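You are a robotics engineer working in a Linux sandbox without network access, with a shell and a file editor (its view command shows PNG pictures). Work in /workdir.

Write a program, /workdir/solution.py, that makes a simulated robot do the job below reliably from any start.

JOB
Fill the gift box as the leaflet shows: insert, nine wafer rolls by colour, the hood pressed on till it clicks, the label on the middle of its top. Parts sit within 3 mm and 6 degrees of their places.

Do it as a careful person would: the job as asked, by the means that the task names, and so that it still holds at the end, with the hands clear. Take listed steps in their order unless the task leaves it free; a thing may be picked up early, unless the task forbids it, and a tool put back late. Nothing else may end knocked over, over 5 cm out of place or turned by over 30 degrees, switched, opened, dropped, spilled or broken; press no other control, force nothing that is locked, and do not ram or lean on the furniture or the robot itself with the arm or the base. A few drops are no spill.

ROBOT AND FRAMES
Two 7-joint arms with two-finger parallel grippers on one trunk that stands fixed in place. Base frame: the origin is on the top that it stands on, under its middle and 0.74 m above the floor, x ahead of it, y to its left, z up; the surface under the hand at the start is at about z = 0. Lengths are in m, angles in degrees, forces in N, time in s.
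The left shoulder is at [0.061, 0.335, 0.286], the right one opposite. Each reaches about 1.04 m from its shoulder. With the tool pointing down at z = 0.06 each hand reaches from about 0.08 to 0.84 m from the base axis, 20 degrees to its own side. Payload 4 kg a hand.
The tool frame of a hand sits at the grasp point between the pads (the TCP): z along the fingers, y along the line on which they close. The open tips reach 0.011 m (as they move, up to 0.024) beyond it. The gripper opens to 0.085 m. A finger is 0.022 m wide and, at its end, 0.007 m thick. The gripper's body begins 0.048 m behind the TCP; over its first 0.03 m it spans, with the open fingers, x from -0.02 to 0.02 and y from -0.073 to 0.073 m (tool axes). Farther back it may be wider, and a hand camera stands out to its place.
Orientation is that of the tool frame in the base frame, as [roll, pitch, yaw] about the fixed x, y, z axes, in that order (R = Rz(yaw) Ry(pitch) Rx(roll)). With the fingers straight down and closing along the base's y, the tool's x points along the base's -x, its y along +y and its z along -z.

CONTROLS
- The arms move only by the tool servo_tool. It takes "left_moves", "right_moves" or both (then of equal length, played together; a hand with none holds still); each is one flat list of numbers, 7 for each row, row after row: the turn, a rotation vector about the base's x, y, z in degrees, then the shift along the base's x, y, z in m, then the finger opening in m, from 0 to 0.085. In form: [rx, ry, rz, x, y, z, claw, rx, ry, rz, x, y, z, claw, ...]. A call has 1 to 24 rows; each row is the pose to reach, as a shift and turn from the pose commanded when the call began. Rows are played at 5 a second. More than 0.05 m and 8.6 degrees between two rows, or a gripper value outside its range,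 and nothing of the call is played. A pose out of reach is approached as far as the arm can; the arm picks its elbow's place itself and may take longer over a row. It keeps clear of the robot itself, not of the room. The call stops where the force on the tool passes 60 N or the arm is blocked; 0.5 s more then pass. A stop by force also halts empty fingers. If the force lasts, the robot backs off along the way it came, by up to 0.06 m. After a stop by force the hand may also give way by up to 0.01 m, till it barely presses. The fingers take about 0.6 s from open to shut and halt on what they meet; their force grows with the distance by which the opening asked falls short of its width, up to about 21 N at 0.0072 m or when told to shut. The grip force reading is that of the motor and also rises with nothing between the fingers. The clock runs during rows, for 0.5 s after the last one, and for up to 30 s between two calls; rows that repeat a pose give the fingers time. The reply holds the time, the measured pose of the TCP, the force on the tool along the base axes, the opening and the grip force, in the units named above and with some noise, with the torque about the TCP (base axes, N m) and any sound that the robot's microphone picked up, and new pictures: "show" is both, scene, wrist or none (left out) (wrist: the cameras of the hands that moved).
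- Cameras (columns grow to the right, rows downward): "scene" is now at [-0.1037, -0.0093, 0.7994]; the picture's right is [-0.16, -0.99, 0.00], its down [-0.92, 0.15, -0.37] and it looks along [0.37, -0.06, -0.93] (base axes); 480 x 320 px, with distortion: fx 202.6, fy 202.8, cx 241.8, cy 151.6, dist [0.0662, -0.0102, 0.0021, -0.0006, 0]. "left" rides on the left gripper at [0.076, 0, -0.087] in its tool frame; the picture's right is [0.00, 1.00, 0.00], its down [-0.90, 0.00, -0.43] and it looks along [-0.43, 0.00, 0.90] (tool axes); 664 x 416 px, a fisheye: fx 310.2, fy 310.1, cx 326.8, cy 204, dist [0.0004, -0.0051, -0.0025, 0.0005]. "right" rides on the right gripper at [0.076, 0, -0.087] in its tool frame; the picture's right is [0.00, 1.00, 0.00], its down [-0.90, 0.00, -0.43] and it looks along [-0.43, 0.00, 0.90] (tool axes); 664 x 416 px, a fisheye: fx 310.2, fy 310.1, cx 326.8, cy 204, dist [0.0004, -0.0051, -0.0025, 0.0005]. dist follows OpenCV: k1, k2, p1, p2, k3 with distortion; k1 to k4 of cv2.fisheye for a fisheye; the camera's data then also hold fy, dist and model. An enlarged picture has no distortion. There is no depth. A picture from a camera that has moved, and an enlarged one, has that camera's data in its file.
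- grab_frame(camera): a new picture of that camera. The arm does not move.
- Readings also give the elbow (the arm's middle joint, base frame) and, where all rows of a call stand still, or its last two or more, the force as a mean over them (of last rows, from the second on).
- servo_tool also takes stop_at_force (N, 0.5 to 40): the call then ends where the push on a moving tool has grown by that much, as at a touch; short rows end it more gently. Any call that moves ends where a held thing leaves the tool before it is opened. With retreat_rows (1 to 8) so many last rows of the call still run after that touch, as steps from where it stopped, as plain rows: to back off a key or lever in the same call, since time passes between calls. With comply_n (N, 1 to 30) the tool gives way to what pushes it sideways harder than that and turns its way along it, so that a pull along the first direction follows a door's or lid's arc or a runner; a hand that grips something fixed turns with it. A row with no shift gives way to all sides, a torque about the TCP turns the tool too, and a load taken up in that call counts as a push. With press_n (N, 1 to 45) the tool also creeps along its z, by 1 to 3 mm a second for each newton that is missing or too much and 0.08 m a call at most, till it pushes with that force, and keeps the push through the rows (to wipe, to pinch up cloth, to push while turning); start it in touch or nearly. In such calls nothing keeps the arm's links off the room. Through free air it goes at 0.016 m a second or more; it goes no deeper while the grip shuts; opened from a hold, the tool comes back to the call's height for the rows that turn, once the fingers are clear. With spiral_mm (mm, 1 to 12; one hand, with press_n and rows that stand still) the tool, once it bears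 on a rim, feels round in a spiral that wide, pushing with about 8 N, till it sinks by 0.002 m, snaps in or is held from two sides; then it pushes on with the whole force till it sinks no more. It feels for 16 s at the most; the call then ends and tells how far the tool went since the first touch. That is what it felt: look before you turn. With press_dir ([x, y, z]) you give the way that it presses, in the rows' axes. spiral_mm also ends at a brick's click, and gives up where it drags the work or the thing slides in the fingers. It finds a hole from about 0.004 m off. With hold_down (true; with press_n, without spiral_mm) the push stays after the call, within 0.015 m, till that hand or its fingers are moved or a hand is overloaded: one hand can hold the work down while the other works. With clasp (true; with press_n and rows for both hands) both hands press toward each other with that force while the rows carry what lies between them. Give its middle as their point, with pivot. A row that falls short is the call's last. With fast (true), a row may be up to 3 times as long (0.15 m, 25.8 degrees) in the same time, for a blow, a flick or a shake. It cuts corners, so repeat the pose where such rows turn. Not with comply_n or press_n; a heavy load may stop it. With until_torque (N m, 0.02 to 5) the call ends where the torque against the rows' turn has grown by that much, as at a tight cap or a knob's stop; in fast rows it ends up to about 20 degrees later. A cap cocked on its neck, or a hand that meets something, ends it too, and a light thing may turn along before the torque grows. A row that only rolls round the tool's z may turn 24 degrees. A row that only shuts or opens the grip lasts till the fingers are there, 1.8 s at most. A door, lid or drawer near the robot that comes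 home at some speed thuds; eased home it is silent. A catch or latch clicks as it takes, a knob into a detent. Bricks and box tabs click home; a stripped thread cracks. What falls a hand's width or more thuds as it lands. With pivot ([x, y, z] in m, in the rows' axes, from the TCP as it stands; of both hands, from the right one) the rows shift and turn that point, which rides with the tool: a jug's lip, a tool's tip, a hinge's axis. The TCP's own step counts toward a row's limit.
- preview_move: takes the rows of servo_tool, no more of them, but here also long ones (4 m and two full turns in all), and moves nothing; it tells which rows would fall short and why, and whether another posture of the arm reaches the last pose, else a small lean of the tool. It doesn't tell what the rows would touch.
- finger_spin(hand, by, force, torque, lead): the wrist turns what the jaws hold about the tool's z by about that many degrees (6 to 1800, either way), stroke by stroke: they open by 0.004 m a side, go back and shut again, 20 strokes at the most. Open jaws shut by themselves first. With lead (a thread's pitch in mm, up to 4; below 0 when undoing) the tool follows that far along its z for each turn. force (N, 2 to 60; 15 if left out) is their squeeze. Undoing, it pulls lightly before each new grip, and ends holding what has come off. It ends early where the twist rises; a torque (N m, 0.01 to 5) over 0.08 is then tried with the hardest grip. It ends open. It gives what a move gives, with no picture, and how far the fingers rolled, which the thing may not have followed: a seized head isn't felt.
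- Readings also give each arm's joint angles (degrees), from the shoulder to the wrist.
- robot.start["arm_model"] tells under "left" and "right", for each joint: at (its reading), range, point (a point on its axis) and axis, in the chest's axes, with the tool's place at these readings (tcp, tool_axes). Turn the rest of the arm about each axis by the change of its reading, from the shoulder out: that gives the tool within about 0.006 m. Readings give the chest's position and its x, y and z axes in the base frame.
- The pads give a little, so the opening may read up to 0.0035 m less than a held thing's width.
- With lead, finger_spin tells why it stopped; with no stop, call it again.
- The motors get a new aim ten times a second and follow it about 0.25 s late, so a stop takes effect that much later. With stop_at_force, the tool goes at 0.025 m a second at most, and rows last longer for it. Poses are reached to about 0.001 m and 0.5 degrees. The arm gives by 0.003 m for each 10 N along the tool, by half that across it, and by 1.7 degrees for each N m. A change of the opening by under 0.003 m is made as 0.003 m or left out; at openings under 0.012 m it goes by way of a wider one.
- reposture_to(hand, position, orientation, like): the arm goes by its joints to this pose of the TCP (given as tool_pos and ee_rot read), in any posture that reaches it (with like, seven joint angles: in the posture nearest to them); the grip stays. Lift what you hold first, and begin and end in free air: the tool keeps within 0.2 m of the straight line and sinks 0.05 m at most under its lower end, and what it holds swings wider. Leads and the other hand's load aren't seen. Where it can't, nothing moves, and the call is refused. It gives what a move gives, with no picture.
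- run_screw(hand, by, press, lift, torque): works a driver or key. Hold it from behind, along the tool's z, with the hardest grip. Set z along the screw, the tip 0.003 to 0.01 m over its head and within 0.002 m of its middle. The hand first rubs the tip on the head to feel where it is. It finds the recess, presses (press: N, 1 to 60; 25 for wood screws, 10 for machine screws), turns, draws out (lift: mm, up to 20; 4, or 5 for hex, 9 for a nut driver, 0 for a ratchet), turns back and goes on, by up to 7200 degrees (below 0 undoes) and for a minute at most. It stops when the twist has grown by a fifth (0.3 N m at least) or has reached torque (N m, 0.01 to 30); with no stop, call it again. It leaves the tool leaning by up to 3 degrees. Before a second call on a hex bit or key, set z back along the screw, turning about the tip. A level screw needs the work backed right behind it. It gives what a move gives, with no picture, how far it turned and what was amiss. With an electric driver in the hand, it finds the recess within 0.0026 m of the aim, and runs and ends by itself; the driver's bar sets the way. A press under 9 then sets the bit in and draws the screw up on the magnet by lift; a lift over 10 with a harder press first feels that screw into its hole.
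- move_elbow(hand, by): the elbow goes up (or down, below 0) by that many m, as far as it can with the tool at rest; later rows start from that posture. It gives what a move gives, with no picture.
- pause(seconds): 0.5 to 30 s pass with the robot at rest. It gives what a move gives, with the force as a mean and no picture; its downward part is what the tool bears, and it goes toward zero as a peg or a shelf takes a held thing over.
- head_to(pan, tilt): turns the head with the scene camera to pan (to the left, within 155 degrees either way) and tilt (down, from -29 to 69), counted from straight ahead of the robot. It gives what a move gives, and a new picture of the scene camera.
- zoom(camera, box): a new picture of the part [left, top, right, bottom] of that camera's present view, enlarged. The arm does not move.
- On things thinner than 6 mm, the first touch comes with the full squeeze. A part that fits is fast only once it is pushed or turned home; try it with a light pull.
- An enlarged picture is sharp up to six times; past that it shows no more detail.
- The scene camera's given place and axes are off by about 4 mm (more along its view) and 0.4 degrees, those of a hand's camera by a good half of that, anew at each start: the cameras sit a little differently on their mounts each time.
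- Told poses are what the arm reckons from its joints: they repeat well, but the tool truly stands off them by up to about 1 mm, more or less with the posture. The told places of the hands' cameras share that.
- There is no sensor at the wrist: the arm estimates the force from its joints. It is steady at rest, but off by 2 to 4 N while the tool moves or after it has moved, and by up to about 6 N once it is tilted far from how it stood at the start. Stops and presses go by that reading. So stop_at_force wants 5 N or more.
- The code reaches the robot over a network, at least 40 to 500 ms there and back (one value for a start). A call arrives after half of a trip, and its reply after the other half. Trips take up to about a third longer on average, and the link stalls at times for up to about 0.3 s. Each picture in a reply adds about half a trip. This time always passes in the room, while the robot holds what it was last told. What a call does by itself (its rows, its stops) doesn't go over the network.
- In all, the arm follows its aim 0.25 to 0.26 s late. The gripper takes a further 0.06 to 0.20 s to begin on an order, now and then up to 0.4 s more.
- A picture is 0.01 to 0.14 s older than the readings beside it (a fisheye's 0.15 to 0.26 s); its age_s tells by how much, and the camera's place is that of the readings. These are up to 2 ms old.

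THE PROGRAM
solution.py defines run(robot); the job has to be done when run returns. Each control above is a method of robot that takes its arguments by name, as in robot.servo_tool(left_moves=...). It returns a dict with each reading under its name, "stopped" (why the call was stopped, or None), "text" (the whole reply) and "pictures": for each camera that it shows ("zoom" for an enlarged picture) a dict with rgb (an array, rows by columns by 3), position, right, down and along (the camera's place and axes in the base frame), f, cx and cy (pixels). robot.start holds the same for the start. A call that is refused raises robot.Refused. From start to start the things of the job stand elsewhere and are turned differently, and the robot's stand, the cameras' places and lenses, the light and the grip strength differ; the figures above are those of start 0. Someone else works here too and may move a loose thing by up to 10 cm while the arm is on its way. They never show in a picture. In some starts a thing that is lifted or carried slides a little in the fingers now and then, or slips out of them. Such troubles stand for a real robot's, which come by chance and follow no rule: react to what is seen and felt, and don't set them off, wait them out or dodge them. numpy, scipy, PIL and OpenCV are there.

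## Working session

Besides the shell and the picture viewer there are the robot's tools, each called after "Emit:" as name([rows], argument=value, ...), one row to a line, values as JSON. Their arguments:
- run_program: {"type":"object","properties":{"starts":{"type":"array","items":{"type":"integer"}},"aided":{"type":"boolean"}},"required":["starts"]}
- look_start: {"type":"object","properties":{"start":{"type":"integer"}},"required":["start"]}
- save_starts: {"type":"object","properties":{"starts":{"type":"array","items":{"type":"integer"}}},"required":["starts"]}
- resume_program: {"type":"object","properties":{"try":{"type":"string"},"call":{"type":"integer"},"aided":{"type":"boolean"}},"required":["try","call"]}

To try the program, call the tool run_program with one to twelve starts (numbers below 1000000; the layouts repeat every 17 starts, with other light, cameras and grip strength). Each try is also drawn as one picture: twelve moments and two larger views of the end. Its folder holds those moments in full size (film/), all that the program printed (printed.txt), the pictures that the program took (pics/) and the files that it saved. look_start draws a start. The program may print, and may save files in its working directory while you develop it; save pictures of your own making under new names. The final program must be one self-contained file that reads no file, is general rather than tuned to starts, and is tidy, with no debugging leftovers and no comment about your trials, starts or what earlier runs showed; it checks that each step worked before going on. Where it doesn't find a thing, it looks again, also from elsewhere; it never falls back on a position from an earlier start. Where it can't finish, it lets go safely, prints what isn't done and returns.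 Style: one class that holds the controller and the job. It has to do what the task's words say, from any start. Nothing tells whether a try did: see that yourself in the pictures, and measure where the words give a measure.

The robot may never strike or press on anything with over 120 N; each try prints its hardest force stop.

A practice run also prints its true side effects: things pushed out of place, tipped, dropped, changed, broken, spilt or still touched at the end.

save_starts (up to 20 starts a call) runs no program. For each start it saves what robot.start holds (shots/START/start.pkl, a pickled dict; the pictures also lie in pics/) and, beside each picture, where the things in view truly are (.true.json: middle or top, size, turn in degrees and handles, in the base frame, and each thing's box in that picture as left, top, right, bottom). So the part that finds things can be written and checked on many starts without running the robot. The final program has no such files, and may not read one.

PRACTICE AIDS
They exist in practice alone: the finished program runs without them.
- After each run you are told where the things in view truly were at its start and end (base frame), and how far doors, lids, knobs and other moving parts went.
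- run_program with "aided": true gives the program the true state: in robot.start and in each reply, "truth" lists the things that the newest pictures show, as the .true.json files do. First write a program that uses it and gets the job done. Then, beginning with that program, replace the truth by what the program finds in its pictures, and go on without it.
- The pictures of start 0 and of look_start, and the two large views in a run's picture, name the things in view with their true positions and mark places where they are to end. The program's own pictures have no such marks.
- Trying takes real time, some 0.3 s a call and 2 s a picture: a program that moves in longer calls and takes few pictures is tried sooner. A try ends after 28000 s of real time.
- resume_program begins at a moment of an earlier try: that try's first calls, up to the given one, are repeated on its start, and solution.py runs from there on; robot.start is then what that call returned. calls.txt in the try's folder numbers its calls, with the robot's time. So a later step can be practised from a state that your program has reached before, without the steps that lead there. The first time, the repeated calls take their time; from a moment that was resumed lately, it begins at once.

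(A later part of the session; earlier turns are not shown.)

```bash
cd /workdir && sed -n 1,420p solution.py
```

```text
"""Fill the wafer gift box: insert, nine rolls, hood, label.

The head camera finds the things, and each hand's own camera measures them again from close by.
Poses are 4 x 4 matrices in the base frame; a thing's origin is the middle of its underside.
"""
from contextlib import suppress
from copy import deepcopy
from itertools import product
from types import SimpleNamespace

import cv2
import numpy as np
from numpy.linalg import inv, norm
from scipy.ndimage import gaussian_filter1d
from scipy.optimize import least_squares
from scipy.spatial.distance import cdist
from scipy.spatial.transform import Rotation

HANDS = ('left', 'right')
OTHER = {'left': 'right', 'right': 'left'}

# The parts: length, width and height.
SIZE = {'base': (0.173, 0.060, 0.020), 'insert': (0.160, 0.0472, 0.030), 'hood': (0.173, 0.060, 0.086),
        'rack': (0.160, 0.150, 0.030), 'block': (0.070, 0.060, 0.046), 'leaflet': (0.420, 0.190, 0.265),
        'fallen hood': (0.173, 0.086, 0.060)}    # on its side, the open end toward its y
SEAT = {'insert': 0.004, 'hood': 0.010}          # heights at which these rest on the base
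ROLL_RADIUS, ROLL_BORE, ROLL_LENGTH, ROLL_TOP = 0.0072, 0.0041, 0.085, 0.090
HOLE_RADIUS, LABEL_RADIUS = 0.0088, 0.024
HOLES = np.array([(0.016 * (i - 4), 0.0118 if i % 2 else -0.0118) for i in range(9)])
SLOTS = np.array(list(product((-0.052, 0, 0.052), (-0.05, 0, 0.05))))
LABEL_ON_BLOCK = (0, -0.025, 0.0463)

# The leaflet's steps 3 to 5: the holes, counted along the insert, that each colour goes into.
FILLING = {'pink': (0, 3, 5, 8), 'chocolate': (2, 6), 'green': (1, 4, 7)}

# How a part goes onto the base: its leading end's shift along the base and height over its seat, and its tilt.
DIP = {'insert': ((-0.006, 0.021, 3.5), (-0.006, 0.011, 3.5), (0.0035, 0.011, 3.5),
                  (0.0025, 0.011, 0), (0.0025, 0.0008, 0)),
       'hood': ((0.003, 0.016, 3.5), (0.003, 0.005, 3.5), (-0.003, 0.005, 3.5),
                (-0.0021, 0.005, 0), (-0.0021, 0.002, 0))}

# Height and tilt of the insert on the base: seated, with one end or the other on the rim, or all on it.
INSERT_LIES = ((0.004, 0), (0.012, 6), (0.012, -6), (0.020, 0))

ROLL_SHOWS = 0.0555                              # a seated roll stands so high above the insert
ROLL_GRIP = 0.0148                               # the opening that holds a roll, which a harder grip dents
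SQUEEZE = 0.003                                  # the opening asked lies so far under a part's width
LABEL_TILT = 20                                  # the fingers hold the label at this angle to the level
LABEL_FOLD = 0.008                               # it bends so far from its middle
LABEL_DROOP = 0.0024                             # and hangs about so far under the fingers' plane

# The least score at which a thing counts as found.
SURE = {'base': 0.55, 'insert': 0.5, 'hood': 0.35, 'fallen hood': 0.55, 'rack': 0.6, 'block': 0.55}

# What is masked while a thing is sought: the base's rim looks like the hood's band, and wood like the base.
LOOKALIKE = {'hood': 'base', 'fallen hood': 'base', 'base': 'rack'}

OPEN = 0.085
DOWN = np.diag([-1.0, 1.0, -1.0, 1.0])           # fingers down, closing along y, the camera toward -x
FINGERS = 72                                     # so many of a hand's balls stand for its fingers
CEILING = 0.10                                   # nothing on the table but the leaflet is higher
PARK = {'left': ((0.27, 0.51, 0.35), 220), 'right': ((0.32, -0.34, 0.35), 180)}

# Weights on a picture's three tones (red, yellow, light).
WARM, LIGHT, BLUE = np.array([1, 1, 0]), np.array([0, 0, 1]), np.array([-1 / 3, -2 / 3, 1])
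HUE = {'pink': np.array([1, -0.3, 0]), 'chocolate': np.array([1.5, -0.4, 0]), 'green': np.array([-0.7, 0.7, 0])}


def frame(position=(0, 0, 0), yaw=0.0, pitch=0.0, roll=0.0):
    pose = np.eye(4)
    pose[:3, :3] = Rotation.from_euler('xyz', [roll, pitch, yaw], degrees=True).as_matrix()
    pose[:3, 3] = position
    return pose


def twist(six):
    """The pose with this shift and rotation vector (radians)."""
    pose = np.eye(4)
    pose[:3, :3] = cv2.Rodrigues(np.array(six[3:], float))[0]
    pose[:3, 3] = six[:3]
    return pose


def carry(pose, points):
    return np.asarray(points, float) @ pose[:3, :3].T + pose[:3, 3]


def shifted(pose, by):
    return twist([*by, 0, 0, 0]) @ pose


def raised(pose, by):
    return shifted(pose, (0, 0, by))


def yaw_of(pose):
    return np.degrees(np.arctan2(pose[1, 0], pose[0, 0]))


def apart(a, b):
    """Distance (m) and angle (degrees) between two poses."""
    cosine = (np.trace(a[:3, :3].T @ b[:3, :3]) - 1) / 2
    return norm(a[:3, 3] - b[:3, 3]), np.degrees(np.arccos(np.clip(cosine, -1, 1)))


def blend(a, b, share):
    """The pose part of the way from a to b."""
    turn = cv2.Rodrigues(b[:3, :3] @ a[:3, :3].T)[0].ravel()
    pose = twist([0, 0, 0, *(share * turn)]) @ a
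    pose[:3, 3] = a[:3, 3] + share * (b[:3, 3] - a[:3, 3])
    return pose


def chain(start, end, radius, count):
    """A row of balls (x, y, z, radius)."""
    share = np.arange(count)[:, None] / (count - 1)
    return np.array([*start, radius]) * (1 - share) + np.array([*end, radius]) * share


def moved(pose, balls):
    return np.c_[carry(pose, balls[:, :3]), balls[:, 3]]


def clearance(balls, pose, half):
    """The least distance between these balls and a box with this middle and these half sizes."""
    beyond = abs((balls[:, :3] - pose[:3, 3]) @ pose[:3, :3]) - half
    return (norm(np.maximum(beyond, 0), axis=1) + np.minimum(beyond.max(1), 0) - balls[:, 3]).min()


def between(balls, others):
    """The least distance between two sets of balls."""
    return (cdist(balls[:, :3], others[:, :3]) - balls[:, 3:] - others[:, 3]).min()


def cheapest(choices):
    """The choice, of (cost, ...) tuples, that costs least."""
    return min(choices, key=lambda choice: choice[0])


def ramp(values, low, high):
    return np.clip((values - low) / (high - low), 0, 1)


def arc(centre, radius, start=0.0, end=345.0, count=24):
    """Points and tangents of a level arc."""
    angle = np.radians(np.linspace(start, end, count))
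    x, y = np.cos(angle), np.sin(angle)
    return np.c_[x, y, 0 * x] * radius + centre, np.c_[-y, x, 0 * x] * np.sign(end - start)


def line(start, end, count):
    """Points and tangents of a straight edge."""
    way = np.subtract(end, start, dtype=float)
    return np.linspace(start, end, count), np.tile(way / norm(way), (count, 1))


def sides(length, width, profile, eye, sense=1):
    """The four outermost (sense -1: innermost) edges, seen from eye, of sides through (inset, height)."""
    profile, edges = np.array(profile), []
    for out, half, run in (((1, 0), length, width), ((0, 1), width, length),
                           ((-1, 0), length, width), ((0, -1), width, length)):
        reach = half / 2 - profile[:, 0]
        best = np.argmax(sense * (reach - eye[:2] @ out) / (eye[2] - profile[:, 1]))
        middle = np.array([*np.multiply(out, reach[best]), profile[best, 1]])
        way = np.array([-out[1], out[0], 0]) * sense * (run / 2 - 0.005)
        edges.append(line(middle - way, middle + way, int(8 + 130 * run)))
    return edges


class GiftBox:
    """The controller and the job. A step that can't go on raises RuntimeError."""

    def __init__(self, robot):
        self.robot = robot
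        self.reading = dict(robot.start)
        self.lens = dict(robot.start['pictures'])
        self.mount = {hand: inv(self.tool(hand)) @ self.camera_pose(self.lens[hand]) for hand in HANDS}
        self.trim = {camera: np.eye(4) for camera in self.lens}      # each camera's error on its mount
        self.calibrated = set()
        self.correction = np.zeros(3)            # to be added to a place that the head camera gives
        self.table_tone = {}
        self.arm = {hand: self.straighten(robot.start['arm_model'][hand]) for hand in HANDS}
        self.claw = {hand: min(self.reading[hand + '_finger_gap'], OPEN) for hand in HANDS}
        self.aim = {hand: self.tool(hand)[:3, 3] for hand in HANDS}
        self.held = dict.fromkeys(HANDS)
        self.load = {hand: np.zeros((0, 4)) for hand in HANDS}       # balls that cover the held thing
        self.at = {}                             # the poses of the standing things
        self.homes = {}                          # where each thing was first taken
        self.shunned = []                        # the hands' poses that did not work
        self.stock = []                          # the colours in the rack's slots
        self.filled = set()                      # the insert's holes that have their roll
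        self.errand = None                       # hand, hole and heading for the roll under way
        self.clicked = self.peeled = False
        self.unsure = True                       # whether to look around before the next step
        self.done = []

    # ------------------------------------------------------------------ the arms' geometry

    def tool(self, hand):
        roll, pitch, yaw = self.reading[hand + '_ee_rot']
        return frame(self.reading[hand + '_tool_pos'], yaw, pitch, roll)

    def joints(self, hand):
        return np.array(self.reading[hand + '_joint angles'], float)

    def straighten(self, model):
        """The arm's points, axes and tool with every joint at zero, when it stands straight up."""
        points = np.array([*model['point'], model['tcp']]) + self.reading['chest position']
        axes, tool = np.array(model['axis'], float), np.array(model['tool_axes']).T
        axes /= norm(axes, axis=1, keepdims=True)
        for i in range(6, -1, -1):
            turn = cv2.Rodrigues(-np.radians(model['at'][i]) * axes[i])[0]
            points[i + 1:] = (points[i + 1:] - points[i]) @ turn.T + points[i]
            axes[i + 1:], tool = axes[i + 1:] @ turn.T, turn @ tool
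        return SimpleNamespace(points=points, axes=axes, tool=Rotation.from_matrix(tool).as_matrix(),
                               limits=np.array(model['range']), shoulder=np.r_[points[0, :2], points[1, 2]])

    def forward(self, hand, joints):
        """The elbow's place and the tool's pose at these joint angles."""
        arm = self.arm[hand]
        points, tool = arm.points.copy(), np.eye(4)
        tool[:3, :3] = arm.tool
        for i in range(6, -1, -1):
            turn = cv2.Rodrigues(np.radians(joints[i]) * arm.axes[i])[0]
            points[i + 1:] = (points[i + 1:] - points[i]) @ turn.T + points[i]
            tool[:3, :3] = turn @ tool[:3, :3]
        tool[:3, 3] = points[7]
        return points[3], tool

    def inverse(self, hand, pose):
        """Joint angles for a pose, with the elbow straight above the line from shoulder to wrist."""
        arm = self.arm[hand]
        upper, fore, wrist = np.diff(arm.points[1::2, 2])
        aside = arm.points[5, 1] - arm.points[0, 1]
        x, y, z = pose[:3, 3] - wrist * pose[:3, 2] - arm.shoulder
        out = np.sqrt(max(x * x + y * y - aside * aside, 1e-9))
        cosine = (out * out + z * z - upper * upper - fore * fore) / (2 * upper * fore)
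        if abs(cosine) > 0.96 or out < 0.06:
            return []
        swing, bend = np.arctan2(y, x) - np.arctan2(aside, out), np.arccos(cosine)
        lean = np.arctan2(out, z) - np.arctan2(fore * np.sin(bend), upper + fore * cosine)
        rest = frame(yaw=np.degrees(swing), pitch=np.degrees(lean + bend))[:3, :3].T @ pose[:3, :3] @ arm.tool.T
        a, c = np.arctan2(rest[1, 2], rest[0, 2]), np.arctan2(rest[2, 1], -rest[2, 0])
        b = np.arccos(np.clip(rest[2, 2], -1, 1))
        answers = [(np.degrees([swing, lean, 0, bend, *twists]) * np.round(arm.axes.sum(1)) + 180) % 360 - 180
                   for twists in ((a, b, c), (a + np.pi, -b, c + np.pi))]
        return [q for q in answers if self.leeway(hand, q) > -2]

    def leeway(self, hand, joints):
        """The degrees that the joints have to spare, after the margins that a plan keeps to their limits."""
        low, high = self.arm[hand].limits.T
        return (np.minimum(joints - low, high - joints) - (20, 5, 0, 3, 10, 4, 4)).min()

    def tip(self, claw):
        """How far the finger tips reach beyond the TCP at this opening."""
        return np.interp(claw, (0.016, 0.047, 0.06, OPEN), (0.024, 0.0213, 0.019, 0.011))

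    def pinch(self, place, yaw, lean, claw):
        """The tool pose with the finger tips at a place, the wrist leaning toward the camera's side."""
        return place @ frame(yaw=yaw, pitch=-lean) @ DOWN @ frame((0, 0, -self.tip(claw)))

    def hand_balls(self, claw):
        """Balls that cover the hand in the tool frame: first the fingers, then links, body, camera and wrist."""
        tip, half = self.tip(claw), claw / 2
        knuckle = np.array([np.interp(claw, (0, 0.047, OPEN), (0.0555, 0.0615, 0.062)), -0.064 - 0.28 * claw])
        fingers, links = [], []
        for side in (-1, 1):
            for x in (-1, 0, 1):
                pad, back = (0.007 * x, side * (half + 0.004)), (0.004 * x, side * (half + 0.008))
                fingers += [chain((*pad, tip - 0.003), (*pad, tip - 0.036), 0.0042, 7),
                            chain((*back, tip - 0.012), (*back, tip - 0.045), 0.006, 5)]
            for x in (-0.008, 0.008):
                outer, inner = (x, side * (half + 0.026), tip - 0.049), (1.4 * x, side * (half + 0.009), tip - 0.045)
                links += [chain(outer, (x, side * knuckle[0], knuckle[1]), 0.0075, 6),
                          chain(inner, (1.4 * x, side * 0.013, -0.08), 0.008, 5)]
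        body = [(0, 0, -0.075, 0.03), (0, 0, -0.1, 0.042), (0, 0, -0.13, 0.042), (0.076, 0, -0.098, 0.021),
                (0.05, 0, -0.113, 0.015), (-0.042, 0, -0.102, 0.027),
                (0.052, -0.025, -0.153, 0.026), (0.052, 0.025, -0.153, 0.026)]
        return np.concatenate(fingers + links + [body, chain((0, 0, -0.17), (0, 0, -0.31), 0.047, 4)])

    def arm_balls(self, hand, joints, claw):
        """Balls that cover the load, the hand and the arm, in that order."""
        elbow, tool = self.forward(hand, joints)
        shoulder = self.arm[hand].shoulder
        return np.r_[moved(tool, np.r_[self.load[hand], self.hand_balls(claw)]),
                     chain(carry(tool, (0, 0, -0.31)), elbow, 0.05, 6),
                     chain(elbow, 0.6 * shoulder + 0.4 * elbow, 0.055, 5)]

    def obstacles(self):
        """Boxes to keep clear of: the pose of each one's middle, and its half sizes."""
        boxes = {'table': (frame((0, 0, -1)), (3, 3, 1)), 'mast': (frame((-0.02, 0, 0)), (0.06, 0.035, 0.9))}
        for hand, yaw in product(HANDS, (0, 45, 90, 135)):
            boxes[hand, yaw] = (frame(self.arm[hand].shoulder * (1, 1, 0), yaw), (0.061, 0.0253, 0.33))
        for name in SURE:
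            if name in self.at:
                boxes[name] = (self.at[name], np.multiply(SIZE[name], (0.5, 0.5, 1)))
        if any(self.stock):
            boxes['stock'] = (self.at['rack'], (0.061, 0.061, ROLL_TOP))
        if self.filled:
            boxes['filling'] = (self.at['base'], (0.075, 0.023, ROLL_TOP))
        if 'leaflet' in self.at:
            slope = self.at['leaflet'] @ frame((0, -0.107, 0), roll=-22) @ frame((0, 0.04, 0))
            boxes['leaflet'] = (slope, (0.222, 0.04, 0.3))
            boxes['shelf'] = (self.at['leaflet'] @ frame((0, 0.35, 1.2)), (2, 0.48, 0.48))
        else:
            boxes['leaflet'] = (frame((0.9, 0, 0)), (0.5, 1, SIZE['leaflet'][2]))
        # The room's side wall isn't measured, so the arms stay near the things and their own stands.
        edge = min([-0.49] + [pose[1, 3] - 0.3 for name, pose in self.at.items() if name == 'rack'])
        boxes['wall'] = (frame((0, edge - 1, 0)), (3, 1, 3))
        return boxes

    def gaps(self, hand, joints, claw, touch=(), rival=None):
        """The arm's distance from each obstacle and from the other arm. Fingers and load may touch some."""
        balls, near = self.arm_balls(hand, joints, claw), len(self.load[hand]) + FINGERS
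        gaps = [clearance(balls[near:] if name in touch else balls, *box) for name, box in self.obstacles().items()]
        other = OTHER[hand]
        rival = self.arm_balls(other, self.joints(other), self.claw[other]) if rival is None else rival
        return np.array(gaps + [between(balls, rival[len(self.load[other])::2])])

    def posture(self, hand, pose, claw, touch=(), rival=None):
        """The best joint angles for a pose, after a cost that grows as reach and room get tight."""
        best = (np.inf, None)
        for joints in self.inverse(hand, pose):
            gaps = self.gaps(hand, joints, claw, touch, rival)
            _, _, _, elbow, twist, wrist, roll = abs(joints)
            cost = 40 * (ramp(gaps, 0.04, 0) ** 2).sum() + 1000 * (gaps < 0.002).sum() \
                + 0.5 * max(0, 45 - elbow, elbow - 136) + 0.5 * max(0, 25 - wrist) + 3 * max(0, 10 - wrist) \
                + 0.04 * twist + 0.3 * max(0, roll - 160) + 1000 * (self.leeway(hand, joints) < 0)
            if cost < best[0]:
                best = (cost, joints)
        return best

    def aloft(self, hand, pose, claw):
        """The pose, raised till hand and load pass over everything on the table."""
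        balls = moved(pose, np.r_[self.load[hand], self.hand_balls(claw)])
        return raised(pose, max(0, CEILING + 0.025 - (balls[:, 2] - balls[:, 3]).min()))

    def effort(self, hand, pose, claw, touch=(), rival=None, rise=0.12):
        """The cost of working at a pose that is approached from straight above."""
        cost, joints = self.posture(hand, pose, claw, touch, rival)
        if joints is None:
            return np.inf
        above = any(abs(q - joints).max() < 70 and self.leeway(hand, q) > 0
                    for q in self.inverse(hand, raised(pose, rise)))
        failed = sum(side == hand and norm((pose - other)[:2, 3]) < 0.025 and apart(pose, other)[1] < 12
                     for side, other in self.shunned)
        return cost + 60 * failed + (0 if above else np.inf)

    # ------------------------------------------------------------------ moving

    def call(self, control, **arguments):
        reply = getattr(self.robot, control)(**arguments)
        self.reading.update(reply)
        self.clicked |= any(text.startswith('heard') and ('snap' in text or 'click' in text)
                            for text in reply['text'].splitlines())
        return reply

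    def commanded(self, hand):
        """The pose from which the robot counts the next rows."""
        pose = self.tool(hand)
        pose[:3, 3] = self.aim[hand]
        return pose

    def move(self, hand, *poses, claw=None, step=0.035, rest=2, **options):
        """Take the tool through poses in straight lines. Returns why it stopped short, or None."""
        self.claw[hand] = self.claw[hand] if claw is None else claw
        path = [self.commanded(hand)]
        for pose in poses:
            distance, angle = apart(path[-1], pose)
            count = int(max(distance / step, angle / 7)) + 1
            path += [blend(path[-1], pose, (i + 1) / count) for i in range(count)]
        path += [path[-1]] * rest
        for first in range(0, len(path) - 1, 24):
            start, rows = path[first], []
            for pose in path[first + 1:first + 25]:
                rows += [*Rotation.from_matrix(pose[:3, :3] @ start[:3, :3].T).as_rotvec(degrees=True),
                         *(pose[:3, 3] - start[:3, 3]), self.claw[hand]]
            reply = self.call('servo_tool', **{hand + '_moves': [float(v) for v in rows]}, **options)
            if reply['stopped']:
                break
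        astray = reply['stopped'] or 'press_n' in options or apart(path[-1], self.tool(hand))[0] > 0.0012
        self.aim[hand] = (self.tool(hand) if astray else path[-1])[:3, 3]
        return reply['stopped']

    def glide(self, hand, *poses, **options):
        """A move through free air, which has to arrive."""
        stopped = self.move(hand, *poses, **options)
        if stopped or (poses and apart(self.tool(hand), poses[-1])[0] > 0.006):
            raise RuntimeError(f'the {hand} hand did not get through: {stopped or "out of reach"}')

    def tug(self, hand, *poses, **options):
        """Move against something that holds the tool back. The robot goes on aiming at the last pose."""
        if stopped := self.move(hand, *poses, **options):
            raise RuntimeError(f'the {hand} hand did not get through: {stopped}')
        self.aim[hand] = poses[-1][:3, 3]

    def sink(self, hand, pose, **options):
        """Feel the way down to within 3 mm of a pose. Returns whether the hand got there.

        The force reading may jump in free air, so a touch that comes too early has to recur.
        """
        for _ in range(3):
            self.move(hand, pose, **options)
            if self.tool(hand)[2, 3] < pose[2, 3] + 0.003:
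                return True
            self.move(hand, raised(self.tool(hand), 0.003))
        return False

    def grip(self, hand, claw):
        return self.move(hand, claw=claw, rest=5)

    def rise(self, hand):
        high = self.aloft(hand, self.tool(hand), self.claw[hand])
        if apart(high, self.tool(hand))[0] > 0.004:
            self.glide(hand, high, step=0.025, rest=0)

    def swing(self, hand, pose, joints, splits=2):
        """Go by the joints to a pose: in halves if the robot refuses the whole way, and at last by the servo."""
        angles = Rotation.from_matrix(pose[:3, :3]).as_euler('xyz', degrees=True)
        try:
```

```bash
cd /workdir && sed -n 420,860p solution.py
```

```text
        try:
            reply = self.call('reposture_to', hand=hand, position=pose[:3, 3].tolist(),
                              orientation=angles.tolist(), like=joints.tolist())
        except self.robot.Refused:
            if not splits:
                way = np.linspace(self.joints(hand), joints, 6)[1:-1]
                return self.glide(hand, *[self.forward(hand, stage)[1] for stage in way], pose)
            halfway = (self.joints(hand) + joints) / 2
            self.swing(hand, self.forward(hand, halfway)[1], halfway, splits - 1)
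            return self.swing(hand, pose, joints, splits - 1)
        self.aim[hand] = (self.tool(hand) if reply['stopped'] else pose)[:3, 3]
        if reply['stopped']:
            raise RuntimeError(f'the {hand} arm was stopped: {reply["stopped"]}')

    def headroom(self, hand, route, least):
        """The least room on a way through these joint angles; what is near at its start may stay so."""
        room, grace = np.inf, np.maximum(0.02 - self.gaps(hand, route[0], self.claw[hand]), 0)
        for start, end in zip(route, route[1:]):
            for joints in np.linspace(start, end, int(abs(end - start).max() / 8) + 3)[1:]:
                balls = self.arm_balls(hand, joints, self.claw[hand])
                room = min(room, (self.gaps(hand, joints, self.claw[hand]) + grace).min(),
                           (balls[:, 2] - balls[:, 3]).min() - CEILING + 0.01)
                if room < least:
                    return room
        return room

    def routes(self, hand, pose, like):
        """Ways to a pose as lists of stops (pose, joint angles): the direct one first, then detours.

        With a load, which may slip, detours that stay low come first.
        """
        def stop_at(place, near):
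            answers = self.inverse(hand, place)
            return (place, min(answers, key=lambda q: abs(q - near).sum())) if answers else None

        here, now, goal = self.tool(hand), self.joints(hand), stop_at(pose, like)
        if goal is None:
            raise RuntimeError(f'the {hand} arm does not reach')
        yield [goal]
        way, chance = goal[1] - now, np.random.default_rng(0)
        middles = [now + way * (*[share] * 6, turned)
                   for share, turned in product((0.5, 0.25, 0.75, 1, 0), (0, 1, 0.5))]
        for share, turn in product((0.5, 0.2, 0.8), (0, 90, -90)):
            shoulder, wrist = (now + share * way)[[0, 6]]
            middles.append(np.array([shoulder, 0, 0, 85, 0, 90, np.clip(wrist + turn, -170, 170)]))
        middles += list(now + chance.uniform(0, 1, (200, 7)) * way
                        + chance.normal(0, (25, 15, 0, 15, 10, 10, 0), (200, 7)))
        detours = [(self.forward(hand, middle)[1], middle) for middle in middles]
        for place, middle in detours[:60] if self.held[hand] else ():
            yield [stop_at(raised(place, max(here[2, 3], pose[2, 3]) + 0.005 - place[2, 3]), middle), goal]
        for by in (0.05, 0.12, 0.22):
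            yield [stop_at(raised(here, by), now), stop_at(raised(pose, by), like), goal]
        yield from ([stop_at(place, middle), goal] for place, middle in detours if place[2, 3] < 0.55)

    def travel(self, hand, pose, like):
        """Go by the joints to a pose high over the table, by a detour where the direct way is tight."""
        best = (0, None)
        for route in filter(all, self.routes(hand, pose, like)):
            room = self.headroom(hand, [self.joints(hand)] + [joints for _, joints in route], best[0] + 0.003)
            if room > best[0] + 0.003:
                best = (room, route)
            if best[0] > 0.015:
                break
        if best[1] is None:
            raise RuntimeError(f'the {hand} arm has no free way')
        for place, joints in best[1]:
            self.swing(hand, place, joints)

    def go(self, hand, pose, claw=None, touch=()):
        """Up, over and down to a pose. One that the hand does not get to is shunned in later plans."""
        claw = self.claw[hand] if claw is None else claw
        joints = self.posture(hand, pose, claw, touch)[1]
        self.shunned.append((hand, pose))
        if joints is None:
            raise RuntimeError(f'the {hand} arm does not reach')
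        self.rise(hand)
        if abs(claw - self.claw[hand]) > 0.003:
            self.move(hand, claw=claw, rest=1)
        self.travel(hand, self.aloft(hand, pose, claw), joints)
        self.glide(hand, pose, step=0.025)
        self.shunned.pop()

    def parked(self, hand):
        """Balls that cover the arm in its parking place."""
        return self.arm_balls(hand, self.inverse(hand, frame(*PARK[hand]) @ DOWN)[0], OPEN)

    def park(self, hand):
        pose = frame(*PARK[hand]) @ DOWN
        if apart(self.tool(hand), pose)[0] > 0.02:
            self.go(hand, pose)

    # ------------------------------------------------------------------ pictures

    def camera_pose(self, picture):
        pose = np.eye(4)
        axes = np.stack([picture['right'], picture['down'], picture['along']], 1)
        pose[:3, :3] = Rotation.from_matrix(axes).as_matrix()
        pose[:3, 3] = picture['position']
        return pose

    def look(self, camera, points):
        """An enlarged picture that takes in these points, as far as the camera sees them."""
        lens = self.lens[camera]
        eye = self.camera_pose(lens) if camera == 'scene' else self.tool(camera) @ self.mount[camera]
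        local = carry(inv(eye), points)
        off = np.hypot(local[:, 0], local[:, 1]) + 1e-9
        angle = np.arctan2(off, local[:, 2])
        spread = angle if lens.get('model') == 'fisheye' else np.tan(angle) * (1 + lens['dist'][0] * np.tan(angle) ** 2)
        size = np.array(lens['rgb'].shape[1::-1])
        places = np.clip(local[:, :2] * (lens['f'] * spread / off)[:, None] + (lens['cx'], lens['cy']), 0, size)
        span = np.minimum(max(np.ptp(places, axis=0).max() + 8, size[0] / 6), size)
        corner = np.clip((places.min(0) + places.max(0) - span) / 2, 0, size - span)
        reply = self.call('zoom', camera=camera, box=[int(v) for v in (*corner, *(corner + span))])
        shot = self.develop(camera, reply['pictures']['zoom'], points)
        if camera != 'scene':
            self.hide(shot, moved(self.tool(camera), self.hand_balls(self.reading[camera + '_finger_gap'])[:FINGERS]))
        return shot

    def develop(self, camera, picture, points):
        """Turn a picture into tones that are zero on the bare table, whatever the light."""
        shot = SimpleNamespace(camera=camera, told=self.camera_pose(picture), f=picture['f'],
                               centre=np.array([picture['cx'], picture['cy']]))
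        if camera in HANDS:
            shot.told[:3, 3] = (self.tool(camera) @ self.mount[camera])[:3, 3]
        logs = np.log(picture['rgb'].astype(np.float32) + 4)
        shot.hidden = np.zeros(logs.shape[:2], np.float32)
        shot.glare = cv2.dilate((picture['rgb'].min(2) > 205).astype(np.float32), np.ones((5, 5)))
        shot.tone = np.dstack([logs[..., 0] - logs[..., 1], logs[..., 1] - logs[..., 2], logs.mean(2)])
        if camera not in self.table_tone:
            ground = np.linspace(points.min(0), points.max(0), 40)
            tones = self.sample(shot, np.array([(x, y, 0) for x in ground[:, 0] for y in ground[:, 1]]))
            tones = tones[np.isfinite(tones[:, 0])]
            off = norm((tones - np.median(tones, 0)) * (1, 1, 0.2), axis=1)
            self.table_tone[camera] = np.median(tones[off <= np.median(off)], 0)
        shot.tone -= self.table_tone[camera]
        # In bright light, warm things lose their red first; it is restored from their yellow.
        lost = np.maximum(0.5 * shot.tone[..., 1] - shot.tone[..., 0], 0)
        shot.tone[..., 0] += lost * ramp(picture['rgb'][..., 0].astype(np.float32), 235, 250)
        return shot

    def eye(self, shot):
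        """Where the camera truly was for this picture."""
        return shot.told @ self.trim[shot.camera]

    def project(self, shot, points, eye=None):
        eye = self.eye(shot) if eye is None else eye
        local = (points - eye[:3, 3]) @ eye[:3, :3]
        return local[..., :2] / np.maximum(local[..., 2:], 1e-3) * shot.f + shot.centre

    def pixels(self, image, places):
        """The image at these places; not-a-number outside it."""
        grid = places.astype(np.float32).reshape(len(places), -1, 2)
        values = cv2.remap(image, grid, None, cv2.INTER_LINEAR, borderValue=[np.nan] * 4)
        return values.reshape(places.shape[:-1] + image.shape[2:])

    def sample(self, shot, points):
        return self.pixels(shot.tone, self.project(shot, points))

    def hide(self, shot, balls):
        """Mark what these balls (x, y, z, radius) cover, so that no edge is sought there."""
        eye = self.eye(shot)
        balls = balls[(balls[:, :3] - eye[:3, 3]) @ eye[:3, 2] > 0.02]
        radii = balls[:, 3] * shot.f / ((balls[:, :3] - eye[:3, 3]) @ eye[:3, 2])
        for place, radius in zip(self.project(shot, balls[:, :3]), radii):
            cv2.circle(shot.hidden, (int(place[0]), int(place[1])), int(radius), 1.0, -1)

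    def hide_solid(self, shot, corners):
        """Mark what the solid between these corners covers."""
        places = np.clip(self.project(shot, corners), -20000, 20000).astype(np.int32)
        cv2.fillConvexPoly(shot.hidden, cv2.convexHull(places), 1.0)

    # ------------------------------------------------------------------ finding things

    def likeness(self, colour, tone):
        """How much a tone looks like this colour, from 0 to 1."""
        red, yellow, light = np.moveaxis(tone, -1, 0)
        if colour == 'pink':
            return ramp(red, 0.35, 0.5) * ramp(red - 1.6 * yellow, 0.1, 0.3)
        if colour == 'green':
            return ramp(-red, 0.06, 0.15) * ramp(yellow, 0.25, 0.45)
        if colour == 'chocolate':
            return ramp(red, 0.2, 0.32) * ramp(-light, 0.35, 0.6) * ramp(red - 0.6 * yellow, 0, 0.1) \
                * ramp(2.6 * yellow - red, -0.1, 0.1)
        if colour == 'orange':
            return ramp(red, 0.2, 0.3) * ramp(yellow, 0.3, 0.45) * ramp(light, -0.75, -0.5)
        return ramp(yellow, 0.12, 0.3) * ramp(red, 0.0, 0.08) * ramp(light, -1.2, -0.8)

    def stencils(self, name, x, y):
        """A thing seen from above, as layers: height, evidence, where it is high, where it is low."""
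        radius = np.hypot(x, y)
        length, width, height = SIZE.get(name, (0, 0, 0))
        rim = np.maximum(abs(x) - length / 2, abs(y) - width / 2)

        def colour(kind):
            return lambda tone: self.likeness(kind, tone)

        def brightness(tone):
            return ramp(tone @ BLUE, -0.45, 0.3)

        def thin_gold(tone):
            warmth = np.minimum(tone[..., 1] + np.minimum(tone[..., 0], 0), 0.4)
            return ramp(cv2.morphologyEx(warmth, cv2.MORPH_TOPHAT, np.ones((5, 5))), 0.03, 0.13)

        def frost(tone):
            return ramp(tone @ WARM, 0.02, 0.07) * ramp(tone @ WARM, 0.45, 0.3)

        def paper(tone):
            return ramp(np.maximum(tone[..., 2], np.minimum(tone[..., 1], 0.2)), -0.1, 0.25)

        if name == 'base':
            return [(0.014, colour('gold'), rim < 0, abs(rim - 0.008) < 0.008)]
        if name == 'insert':
            holes = np.array([np.hypot(x - a, y - b) for a, b in HOLES])
            if len(self.filled) == len(HOLES):
                pink, green = (holes[list(FILLING[kind])].min(0) < 0.006 for kind in ('pink', 'green'))
                return [(height + up, lambda tone: ramp(tone[..., 0] - tone[..., 1], -0.12, 0.12), pink, green)
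                        for up in (0.03, 0.04, 0.05)]
            face = (rim < -0.001) & (holes.min(0) > 0.010)
            layers = [(height, brightness, face, low) for low in (holes.min(0) < 0.007, abs(rim - 0.005) < 0.003)]
            for kind, indices in FILLING.items():
                if self.filled & set(indices):
                    tops = holes[list(self.filled & set(indices))].min(0) < 0.007
                    layers.append((height + ROLL_SHOWS - 0.01, colour(kind), tops, abs(rim - 0.015) < 0.01))
            return layers
        if name == 'hood':
            return [(0.0015, thin_gold, abs(rim + 0.001) < 0.0012, abs(abs(rim + 0.001) - 0.007) < 0.002)]
        if name == 'fallen hood':
            band = np.maximum(abs(x) - length / 2, abs(y - 0.0406) - 0.0024)
            return [(up, colour('gold'), band < 0, abs(band - 0.005) < 0.003) for up in (height, 0)] \
                + [(height, frost, rim < -0.01, (abs(x) < 0.07) & (abs(y - 0.095) < 0.025))]
        if name == 'rack':
            return [(0.02, lambda tone: ramp(abs(tone[..., 0]) + tone[..., 1], 0.15, 0.35),
                     abs(rim + 0.015) < 0.01, abs(rim - 0.015) < 0.01)]
        if name == 'label':
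            return [(0, colour('orange'), abs(radius - 0.017) < 0.006, abs(radius - 0.03) < 0.004)]
        if name == 'block':
            disc = np.hypot(x, y - LABEL_ON_BLOCK[1])
            return [(height, colour('orange'), abs(disc - 0.017) < 0.006, abs(disc - 0.03) < 0.004),
                    (height, lambda tone: ramp(tone[..., 2], 0.03, 0.2) * ramp(tone[..., 1], 0.5, 0.35),
                     (rim < -0.006) & (disc > 0.026), (abs(rim - 0.004) < 0.006) | (disc < 0.022))]
        if name == 'leaflet':
            return [(0, paper, (rim < 0) & (y < -0.04), (rim > 0.003) & (rim < 0.025) & (y < -0.07))]
        face = abs(radius - 0.0058) < 0.0012
        return [(0, colour(name), face, abs(radius - 0.011) < 0.002),
                (0, lambda tone: ramp(tone[..., 2], -2.6, -0.6), face, radius < 0.0033)]

    def search(self, shots, name, around, reach, yaws):
        """Slide a thing's stencils over the plane of the pose around: the best pose, and its score up to 1."""
        half = max(SIZE[name][:2]) * 0.6 + 0.03 if name in SIZE else 0.036
        cell = {'leaflet': 0.005, 'rack': 0.003}.get(name, 0.0015 if name in SIZE else 0.0005)
        edge, count = int(half / cell), (np.ones(2) * reach / cell).astype(int)
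        steps = [np.arange(-edge - n, edge + n + 1) * cell for n in count]
        plane = np.dstack([*np.meshgrid(*steps, indexing='ij'), np.zeros((len(steps[0]), len(steps[1])))])
        u, v = np.meshgrid(*[np.arange(-edge, edge + 1) * cell] * 2, indexing='ij')
        views, best, other = {}, (-1.0, None), LOOKALIKE.get(name)
        if other in self.at:
            shots = deepcopy(shots)
            for shot in shots:
                self.hide_solid(shot, self.corners(other, self.at[other], 0.008))
        for yaw in yaws:
            c, s = np.cos(np.radians(yaw)), np.sin(np.radians(yaw))
            layers, total = self.stencils(name, c * u + s * v, c * v - s * u), 0
            for index, (height, evidence, high, low) in enumerate(layers):
                if index not in views:
                    layer = carry(around, plane + (0, 0, height))
                    tones = np.array([self.top_view(shot, layer, cell) for shot in shots])
                    tone = np.nansum(tones, 0) / np.maximum(np.isfinite(tones).sum(0), 1)
                    views[index] = evidence(tone.astype(np.float32)).astype(np.float32)
                stencil = (high / high.sum() - low / low.sum()).astype(np.float32)
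                total = total + cv2.matchTemplate(views[index], stencil, cv2.TM_CCORR) / len(layers)
            place = np.unravel_index(total.argmax(), total.shape)
            if total[place] > best[0]:
                best = (float(total[place]), around @ frame(np.r_[(place - count) * cell, 0], yaw))
        return best[1], best[0]

    def top_view(self, shot, plane, cell):
        distance = norm(plane.mean((0, 1)) - shot.told[:3, 3])
        blurred = cv2.GaussianBlur(shot.tone, None, 0.35 * cell * shot.f / distance)
        blurred[shot.hidden > 0.5] = np.nan
        return self.pixels(blurred, self.project(shot, plane))

    # ------------------------------------------------------------------ measuring things

    def outline(self, name, eye):
        """A thing's sharp edges as seen from eye: points, tangents, and the tone that falls to their right."""
        facing = np.degrees(np.arctan2(eye[1], eye[0]))
        if name == 'base':
            profile = [(0.0006, 0.0003), (0.0001, 0.0093), (0.0005, 0.0099), (0.0025, 0.0196), (0.003, 0.02)]
            return [(*edge, WARM) for edge in sides(*SIZE[name][:2], profile, eye)]
        if name == 'insert':
            length, width, height = SIZE[name]
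            holes = [arc((*hole, height), HOLE_RADIUS, 345, 0) for hole in HOLES]
            return [(*edge, BLUE) for edge in holes + sides(length, width, [(0, height)], eye)]
        if name == 'filling':
            edges = []
            for colour, index in ((colour, index) for colour in FILLING for index in FILLING[colour]):
                top = np.r_[HOLES[index], SIZE['insert'][2] + ROLL_SHOWS]
                away = np.degrees(np.arctan2(*(top - eye)[1::-1]))
                edges += [(*arc(top, ROLL_BORE, 330, 0, 12), LIGHT),
                          (*arc(top, ROLL_RADIUS, away - 90, away + 90, 10), HUE[colour])]
            return edges
        if name == 'hood':
            return [(*edge, WARM) for inset, sense in ((0, 1), (0.0015, -1))
                    for edge in sides(*SIZE[name][:2], [(inset, 0), (inset, 0.0048)], eye, sense)]
        if name == 'label':
            return [(*arc((0, 0, 0), LABEL_RADIUS, 0, 354, 60), WARM)]
        if name == 'block':
            liner = [line((0.03, -0.015, 0.046), (0.03, 0.023, 0.046), 14),
                     line((0.027, 0.026, 0.046), (-0.027, 0.026, 0.046), 14),
                     line((-0.03, 0.023, 0.046), (-0.03, -0.015, 0.046), 14)]
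            return [(*arc(LABEL_ON_BLOCK, LABEL_RADIUS, 0, 354, 60), WARM)] + [(*edge, LIGHT) for edge in liner]
        far_rim = arc((0, 0, 0), ROLL_RADIUS, facing + 110, facing + 250, 14 if name == 'roll top' else 24)
        bore = (*arc((0, 0, 0), ROLL_BORE, 345, 0), LIGHT)
        if name == 'roll top':
            return [(*far_rim, None), bore]
        left, right = arc((0, 0, 0), ROLL_RADIUS, facing - 85, facing + 85, 2)[0]
        high, low = (0, 0, 0.025), (0, 0, ROLL_LENGTH - 0.002)
        foot = arc((0, 0, -ROLL_LENGTH), ROLL_RADIUS, facing - 65, facing + 65)
        return [bore] + [(*edge, HUE[name]) for edge in
                         (far_rim, line(left - high, left - low, 12), foot, line(right - low, right - high, 12))]

    def contrast(self, change, look):
        """How far a change of tone goes in the way looked for; with no such way, in any."""
        return norm(change * (1.5, 1, 0.5), axis=-1) if look is None else change @ look

    def scan(self, shot, name, poses):
        """For each of many poses, how well a thing's outline runs along the picture's edges, from 0 to 1."""
        eye, turns, scores = self.eye(shot), poses[:, :3, :3].transpose(0, 2, 1), []
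        tone = cv2.GaussianBlur(shot.tone, None, 1.5)
        tone[shot.hidden > 0.5] = np.nan
        for points, tangents, look in self.outline(name, carry(inv(poses[len(poses) // 2]), eye[:3, 3])):
            spots = points @ turns + poses[:, None, :3, 3]
            places = self.project(shot, spots)
            along = self.project(shot, spots + 1e-4 * tangents @ turns) - places
            width = 0.0007 * shot.f / norm(spots - eye[:3, 3], axis=2, keepdims=True)
            normal = along[..., ::-1] * (-1, 1) * width / norm(along, axis=2, keepdims=True)
            fall = self.contrast(self.pixels(tone, places - normal) - self.pixels(tone, places + normal), look)
            scores.append(np.nan_to_num(np.clip(fall / 0.2, -0.5, 1)))
        return np.concatenate(scores, 1).mean(1)

    def scan_level(self, shot, name, pose, reach, turn):
        """Scan level shifts and turns of a pose, coarsely and then finely. Returns the best pose and its score."""
        for steps, yaws in ((np.arange(-reach, reach + 1e-6, 0.001), np.arange(-turn, turn + 0.1)),
                            (np.linspace(-0.001, 0.001, 9), np.linspace(-0.6, 0.6, 5))):
            poses = np.tile([pose @ frame(yaw=yaw) for yaw in yaws], (len(steps) ** 2, 1, 1))
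            poses[:, :2, 3] += np.repeat(list(product(steps, steps)), len(yaws), 0)
            scores = self.scan(shot, name, poses)
            pose = poses[scores.argmax()]
        return pose, scores.max()

    def edge_points(self, shot, eye, points, tangents, look, reach):
        """Seek an edge across each of these points: where it lies, its normal, and whether it is clear."""
        places = self.project(shot, points, eye)
        along = self.project(shot, points + 1e-4 * tangents, eye) - places
        along /= norm(along, axis=1, keepdims=True) + 1e-12
        normal = along[:, ::-1] * (-1, 1)
        scale = shot.f / np.median((points - eye[:3, 3]) @ eye[:3, 2])
        blur = max(1.0, 0.12 * reach * scale)
        span = np.ceil(reach * scale + 1)
        steps = np.arange(-span - 2 * blur, span + 2 * blur, 0.5)
        across = places[:, None] + steps[:, None] * normal[:, None]
        tones = np.mean([self.pixels(shot.tone, across + k * along[:, None]) for k in (-3, -1.5, 0, 1.5, 3)], 0)
        seen = np.isfinite(tones).all((1, 2)) & (self.pixels(shot.hidden, places) < 0.5)
        slope = 5 * blur * gaussian_filter1d(np.nan_to_num(tones), 2 * blur, axis=1, order=1, mode='nearest')
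        response = self.contrast(-slope, look)
        peak = (response[:, 1:-1] >= response[:, :-2]) & (response[:, 1:-1] >= response[:, 2:])
        favour = np.where(abs(steps) <= span, 1 - 0.5 * (steps / span) ** 2, 0)[1:-1]
        index = (response[:, 1:-1] * peak * favour).argmax(1) + 1
        before, strength, after = (response[np.arange(len(points)), index + k] for k in (-1, 0, 1))
        offset = steps[index] + 0.25 * (before - after) / np.minimum(before - 2 * strength + after, -1e-9)
        clear = seen & (strength > 0.05) & (abs(offset) <= span)
        return places + offset[:, None] * normal, normal, scale, seen, clear

    def fit(self, shots, name, pose, slack, reach=0.004, calibrate=False):
        """Move a thing's pose until its outline lies on the pictures' edges.

        slack tells how far it may plausibly be off along and about its own axes (m, degrees). With
        calibrate, the camera's place on its mount is fitted too; so is the width of a gripped roll.
        Returns the pose and the share of the outline in view that found its edge.
        """
        slack = np.r_[slack[:3], np.radians(slack[3:]), np.repeat((0.003, 0.002), 3) * calibrate, 0.1 * (name in HUE)]
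        free = np.flatnonzero(slack)

        def unpack(values):
            full = np.zeros(13)
            full[free] = values * slack[free]
            squashed = pose @ twist(full[:6]) * (1, 1 + full[12], 1, 1)
            return squashed, [self.eye(shot) @ twist(full[6:12]) for shot in shots]

        def misses(values):
            thing, eyes = unpack(values)
            return np.concatenate([
                ((found - self.project(shot, carry(thing, points), eye)) * normal).sum(1) / scale
                for shot, eye, (points, found, normal, scale) in zip(shots, eyes, marks)])

        def cost(values):
            miss = misses(values)
            robust = np.sign(miss) * tolerance * np.sqrt(np.log1p((miss / tolerance) ** 2))
            return np.r_[robust / (2 * tolerance), values]

        values = np.zeros(len(free))
        for span in (reach, 0.6 * reach, max(0.3 * reach, 0.0009), 0.0007):
            (thing, eyes), marks, in_view, tolerance = unpack(values), [], 0, span / 5
            for shot, eye in zip(shots, eyes):
                pieces = []
                for points, tangents, look in self.outline(name, carry(inv(thing), eye[:3, 3])):
                    found, normal, scale, seen, clear = self.edge_points(
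                        shot, eye, carry(thing, points), tangents @ thing[:3, :3].T, look, span)
                    pieces.append((points[clear], found[clear], normal[clear], np.full(clear.sum(), scale)))
                    if name == 'hood':
                        seen &= clear | ~(self.pixels(shot.glare, found) > 0.5)
                    in_view += seen.sum()
                marks.append([np.concatenate(column) for column in zip(*pieces)])
            if sum(len(mark[0]) for mark in marks) < 15:
                return pose, 0.0
            values = least_squares(cost, values, method='lm', diff_step=1e-4, xtol=1e-5).x
        thing, eyes = unpack(values)
        thing[:3, 1] /= norm(thing[:3, 1])
        share = float((abs(misses(values)) < 0.0004).sum() / in_view)
        if calibrate and share > 0.6:
            self.trim[shots[0].camera] = inv(shots[0].told) @ eyes[0]
        return thing, share

    def best_fit(self, shot, name, guesses, slack, reach):
        """Fit from these guesses, the likeliest first, till one fits well. Returns the best pose and its share."""
        best = (guesses[0], 0.0)
        for rank, guess in enumerate(guesses):
            doubt = 0.03 * np.sqrt(rank)
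            if best[1] < 0.85 - doubt:
                pose, share = self.fit([shot], name, guess, slack, reach)
                best = max(best, (pose, share - doubt), key=lambda choice: choice[1])
        return best

    def colour_under(self, shot, top):
        """The colour of the roll that stands with its top at this place, or None if there is none."""
        tones = self.sample(shot, top + np.array(list(product((-0.003, 0.003), (-0.003, 0.003),
                                                              np.linspace(-0.035, -0.012, 6)))))
        votes = {colour: np.nanmean(np.r_[self.likeness(colour, tones), 0]) for colour in FILLING}
        colour = max(votes, key=votes.get)
        return colour if votes[colour] > 0.3 else None
```

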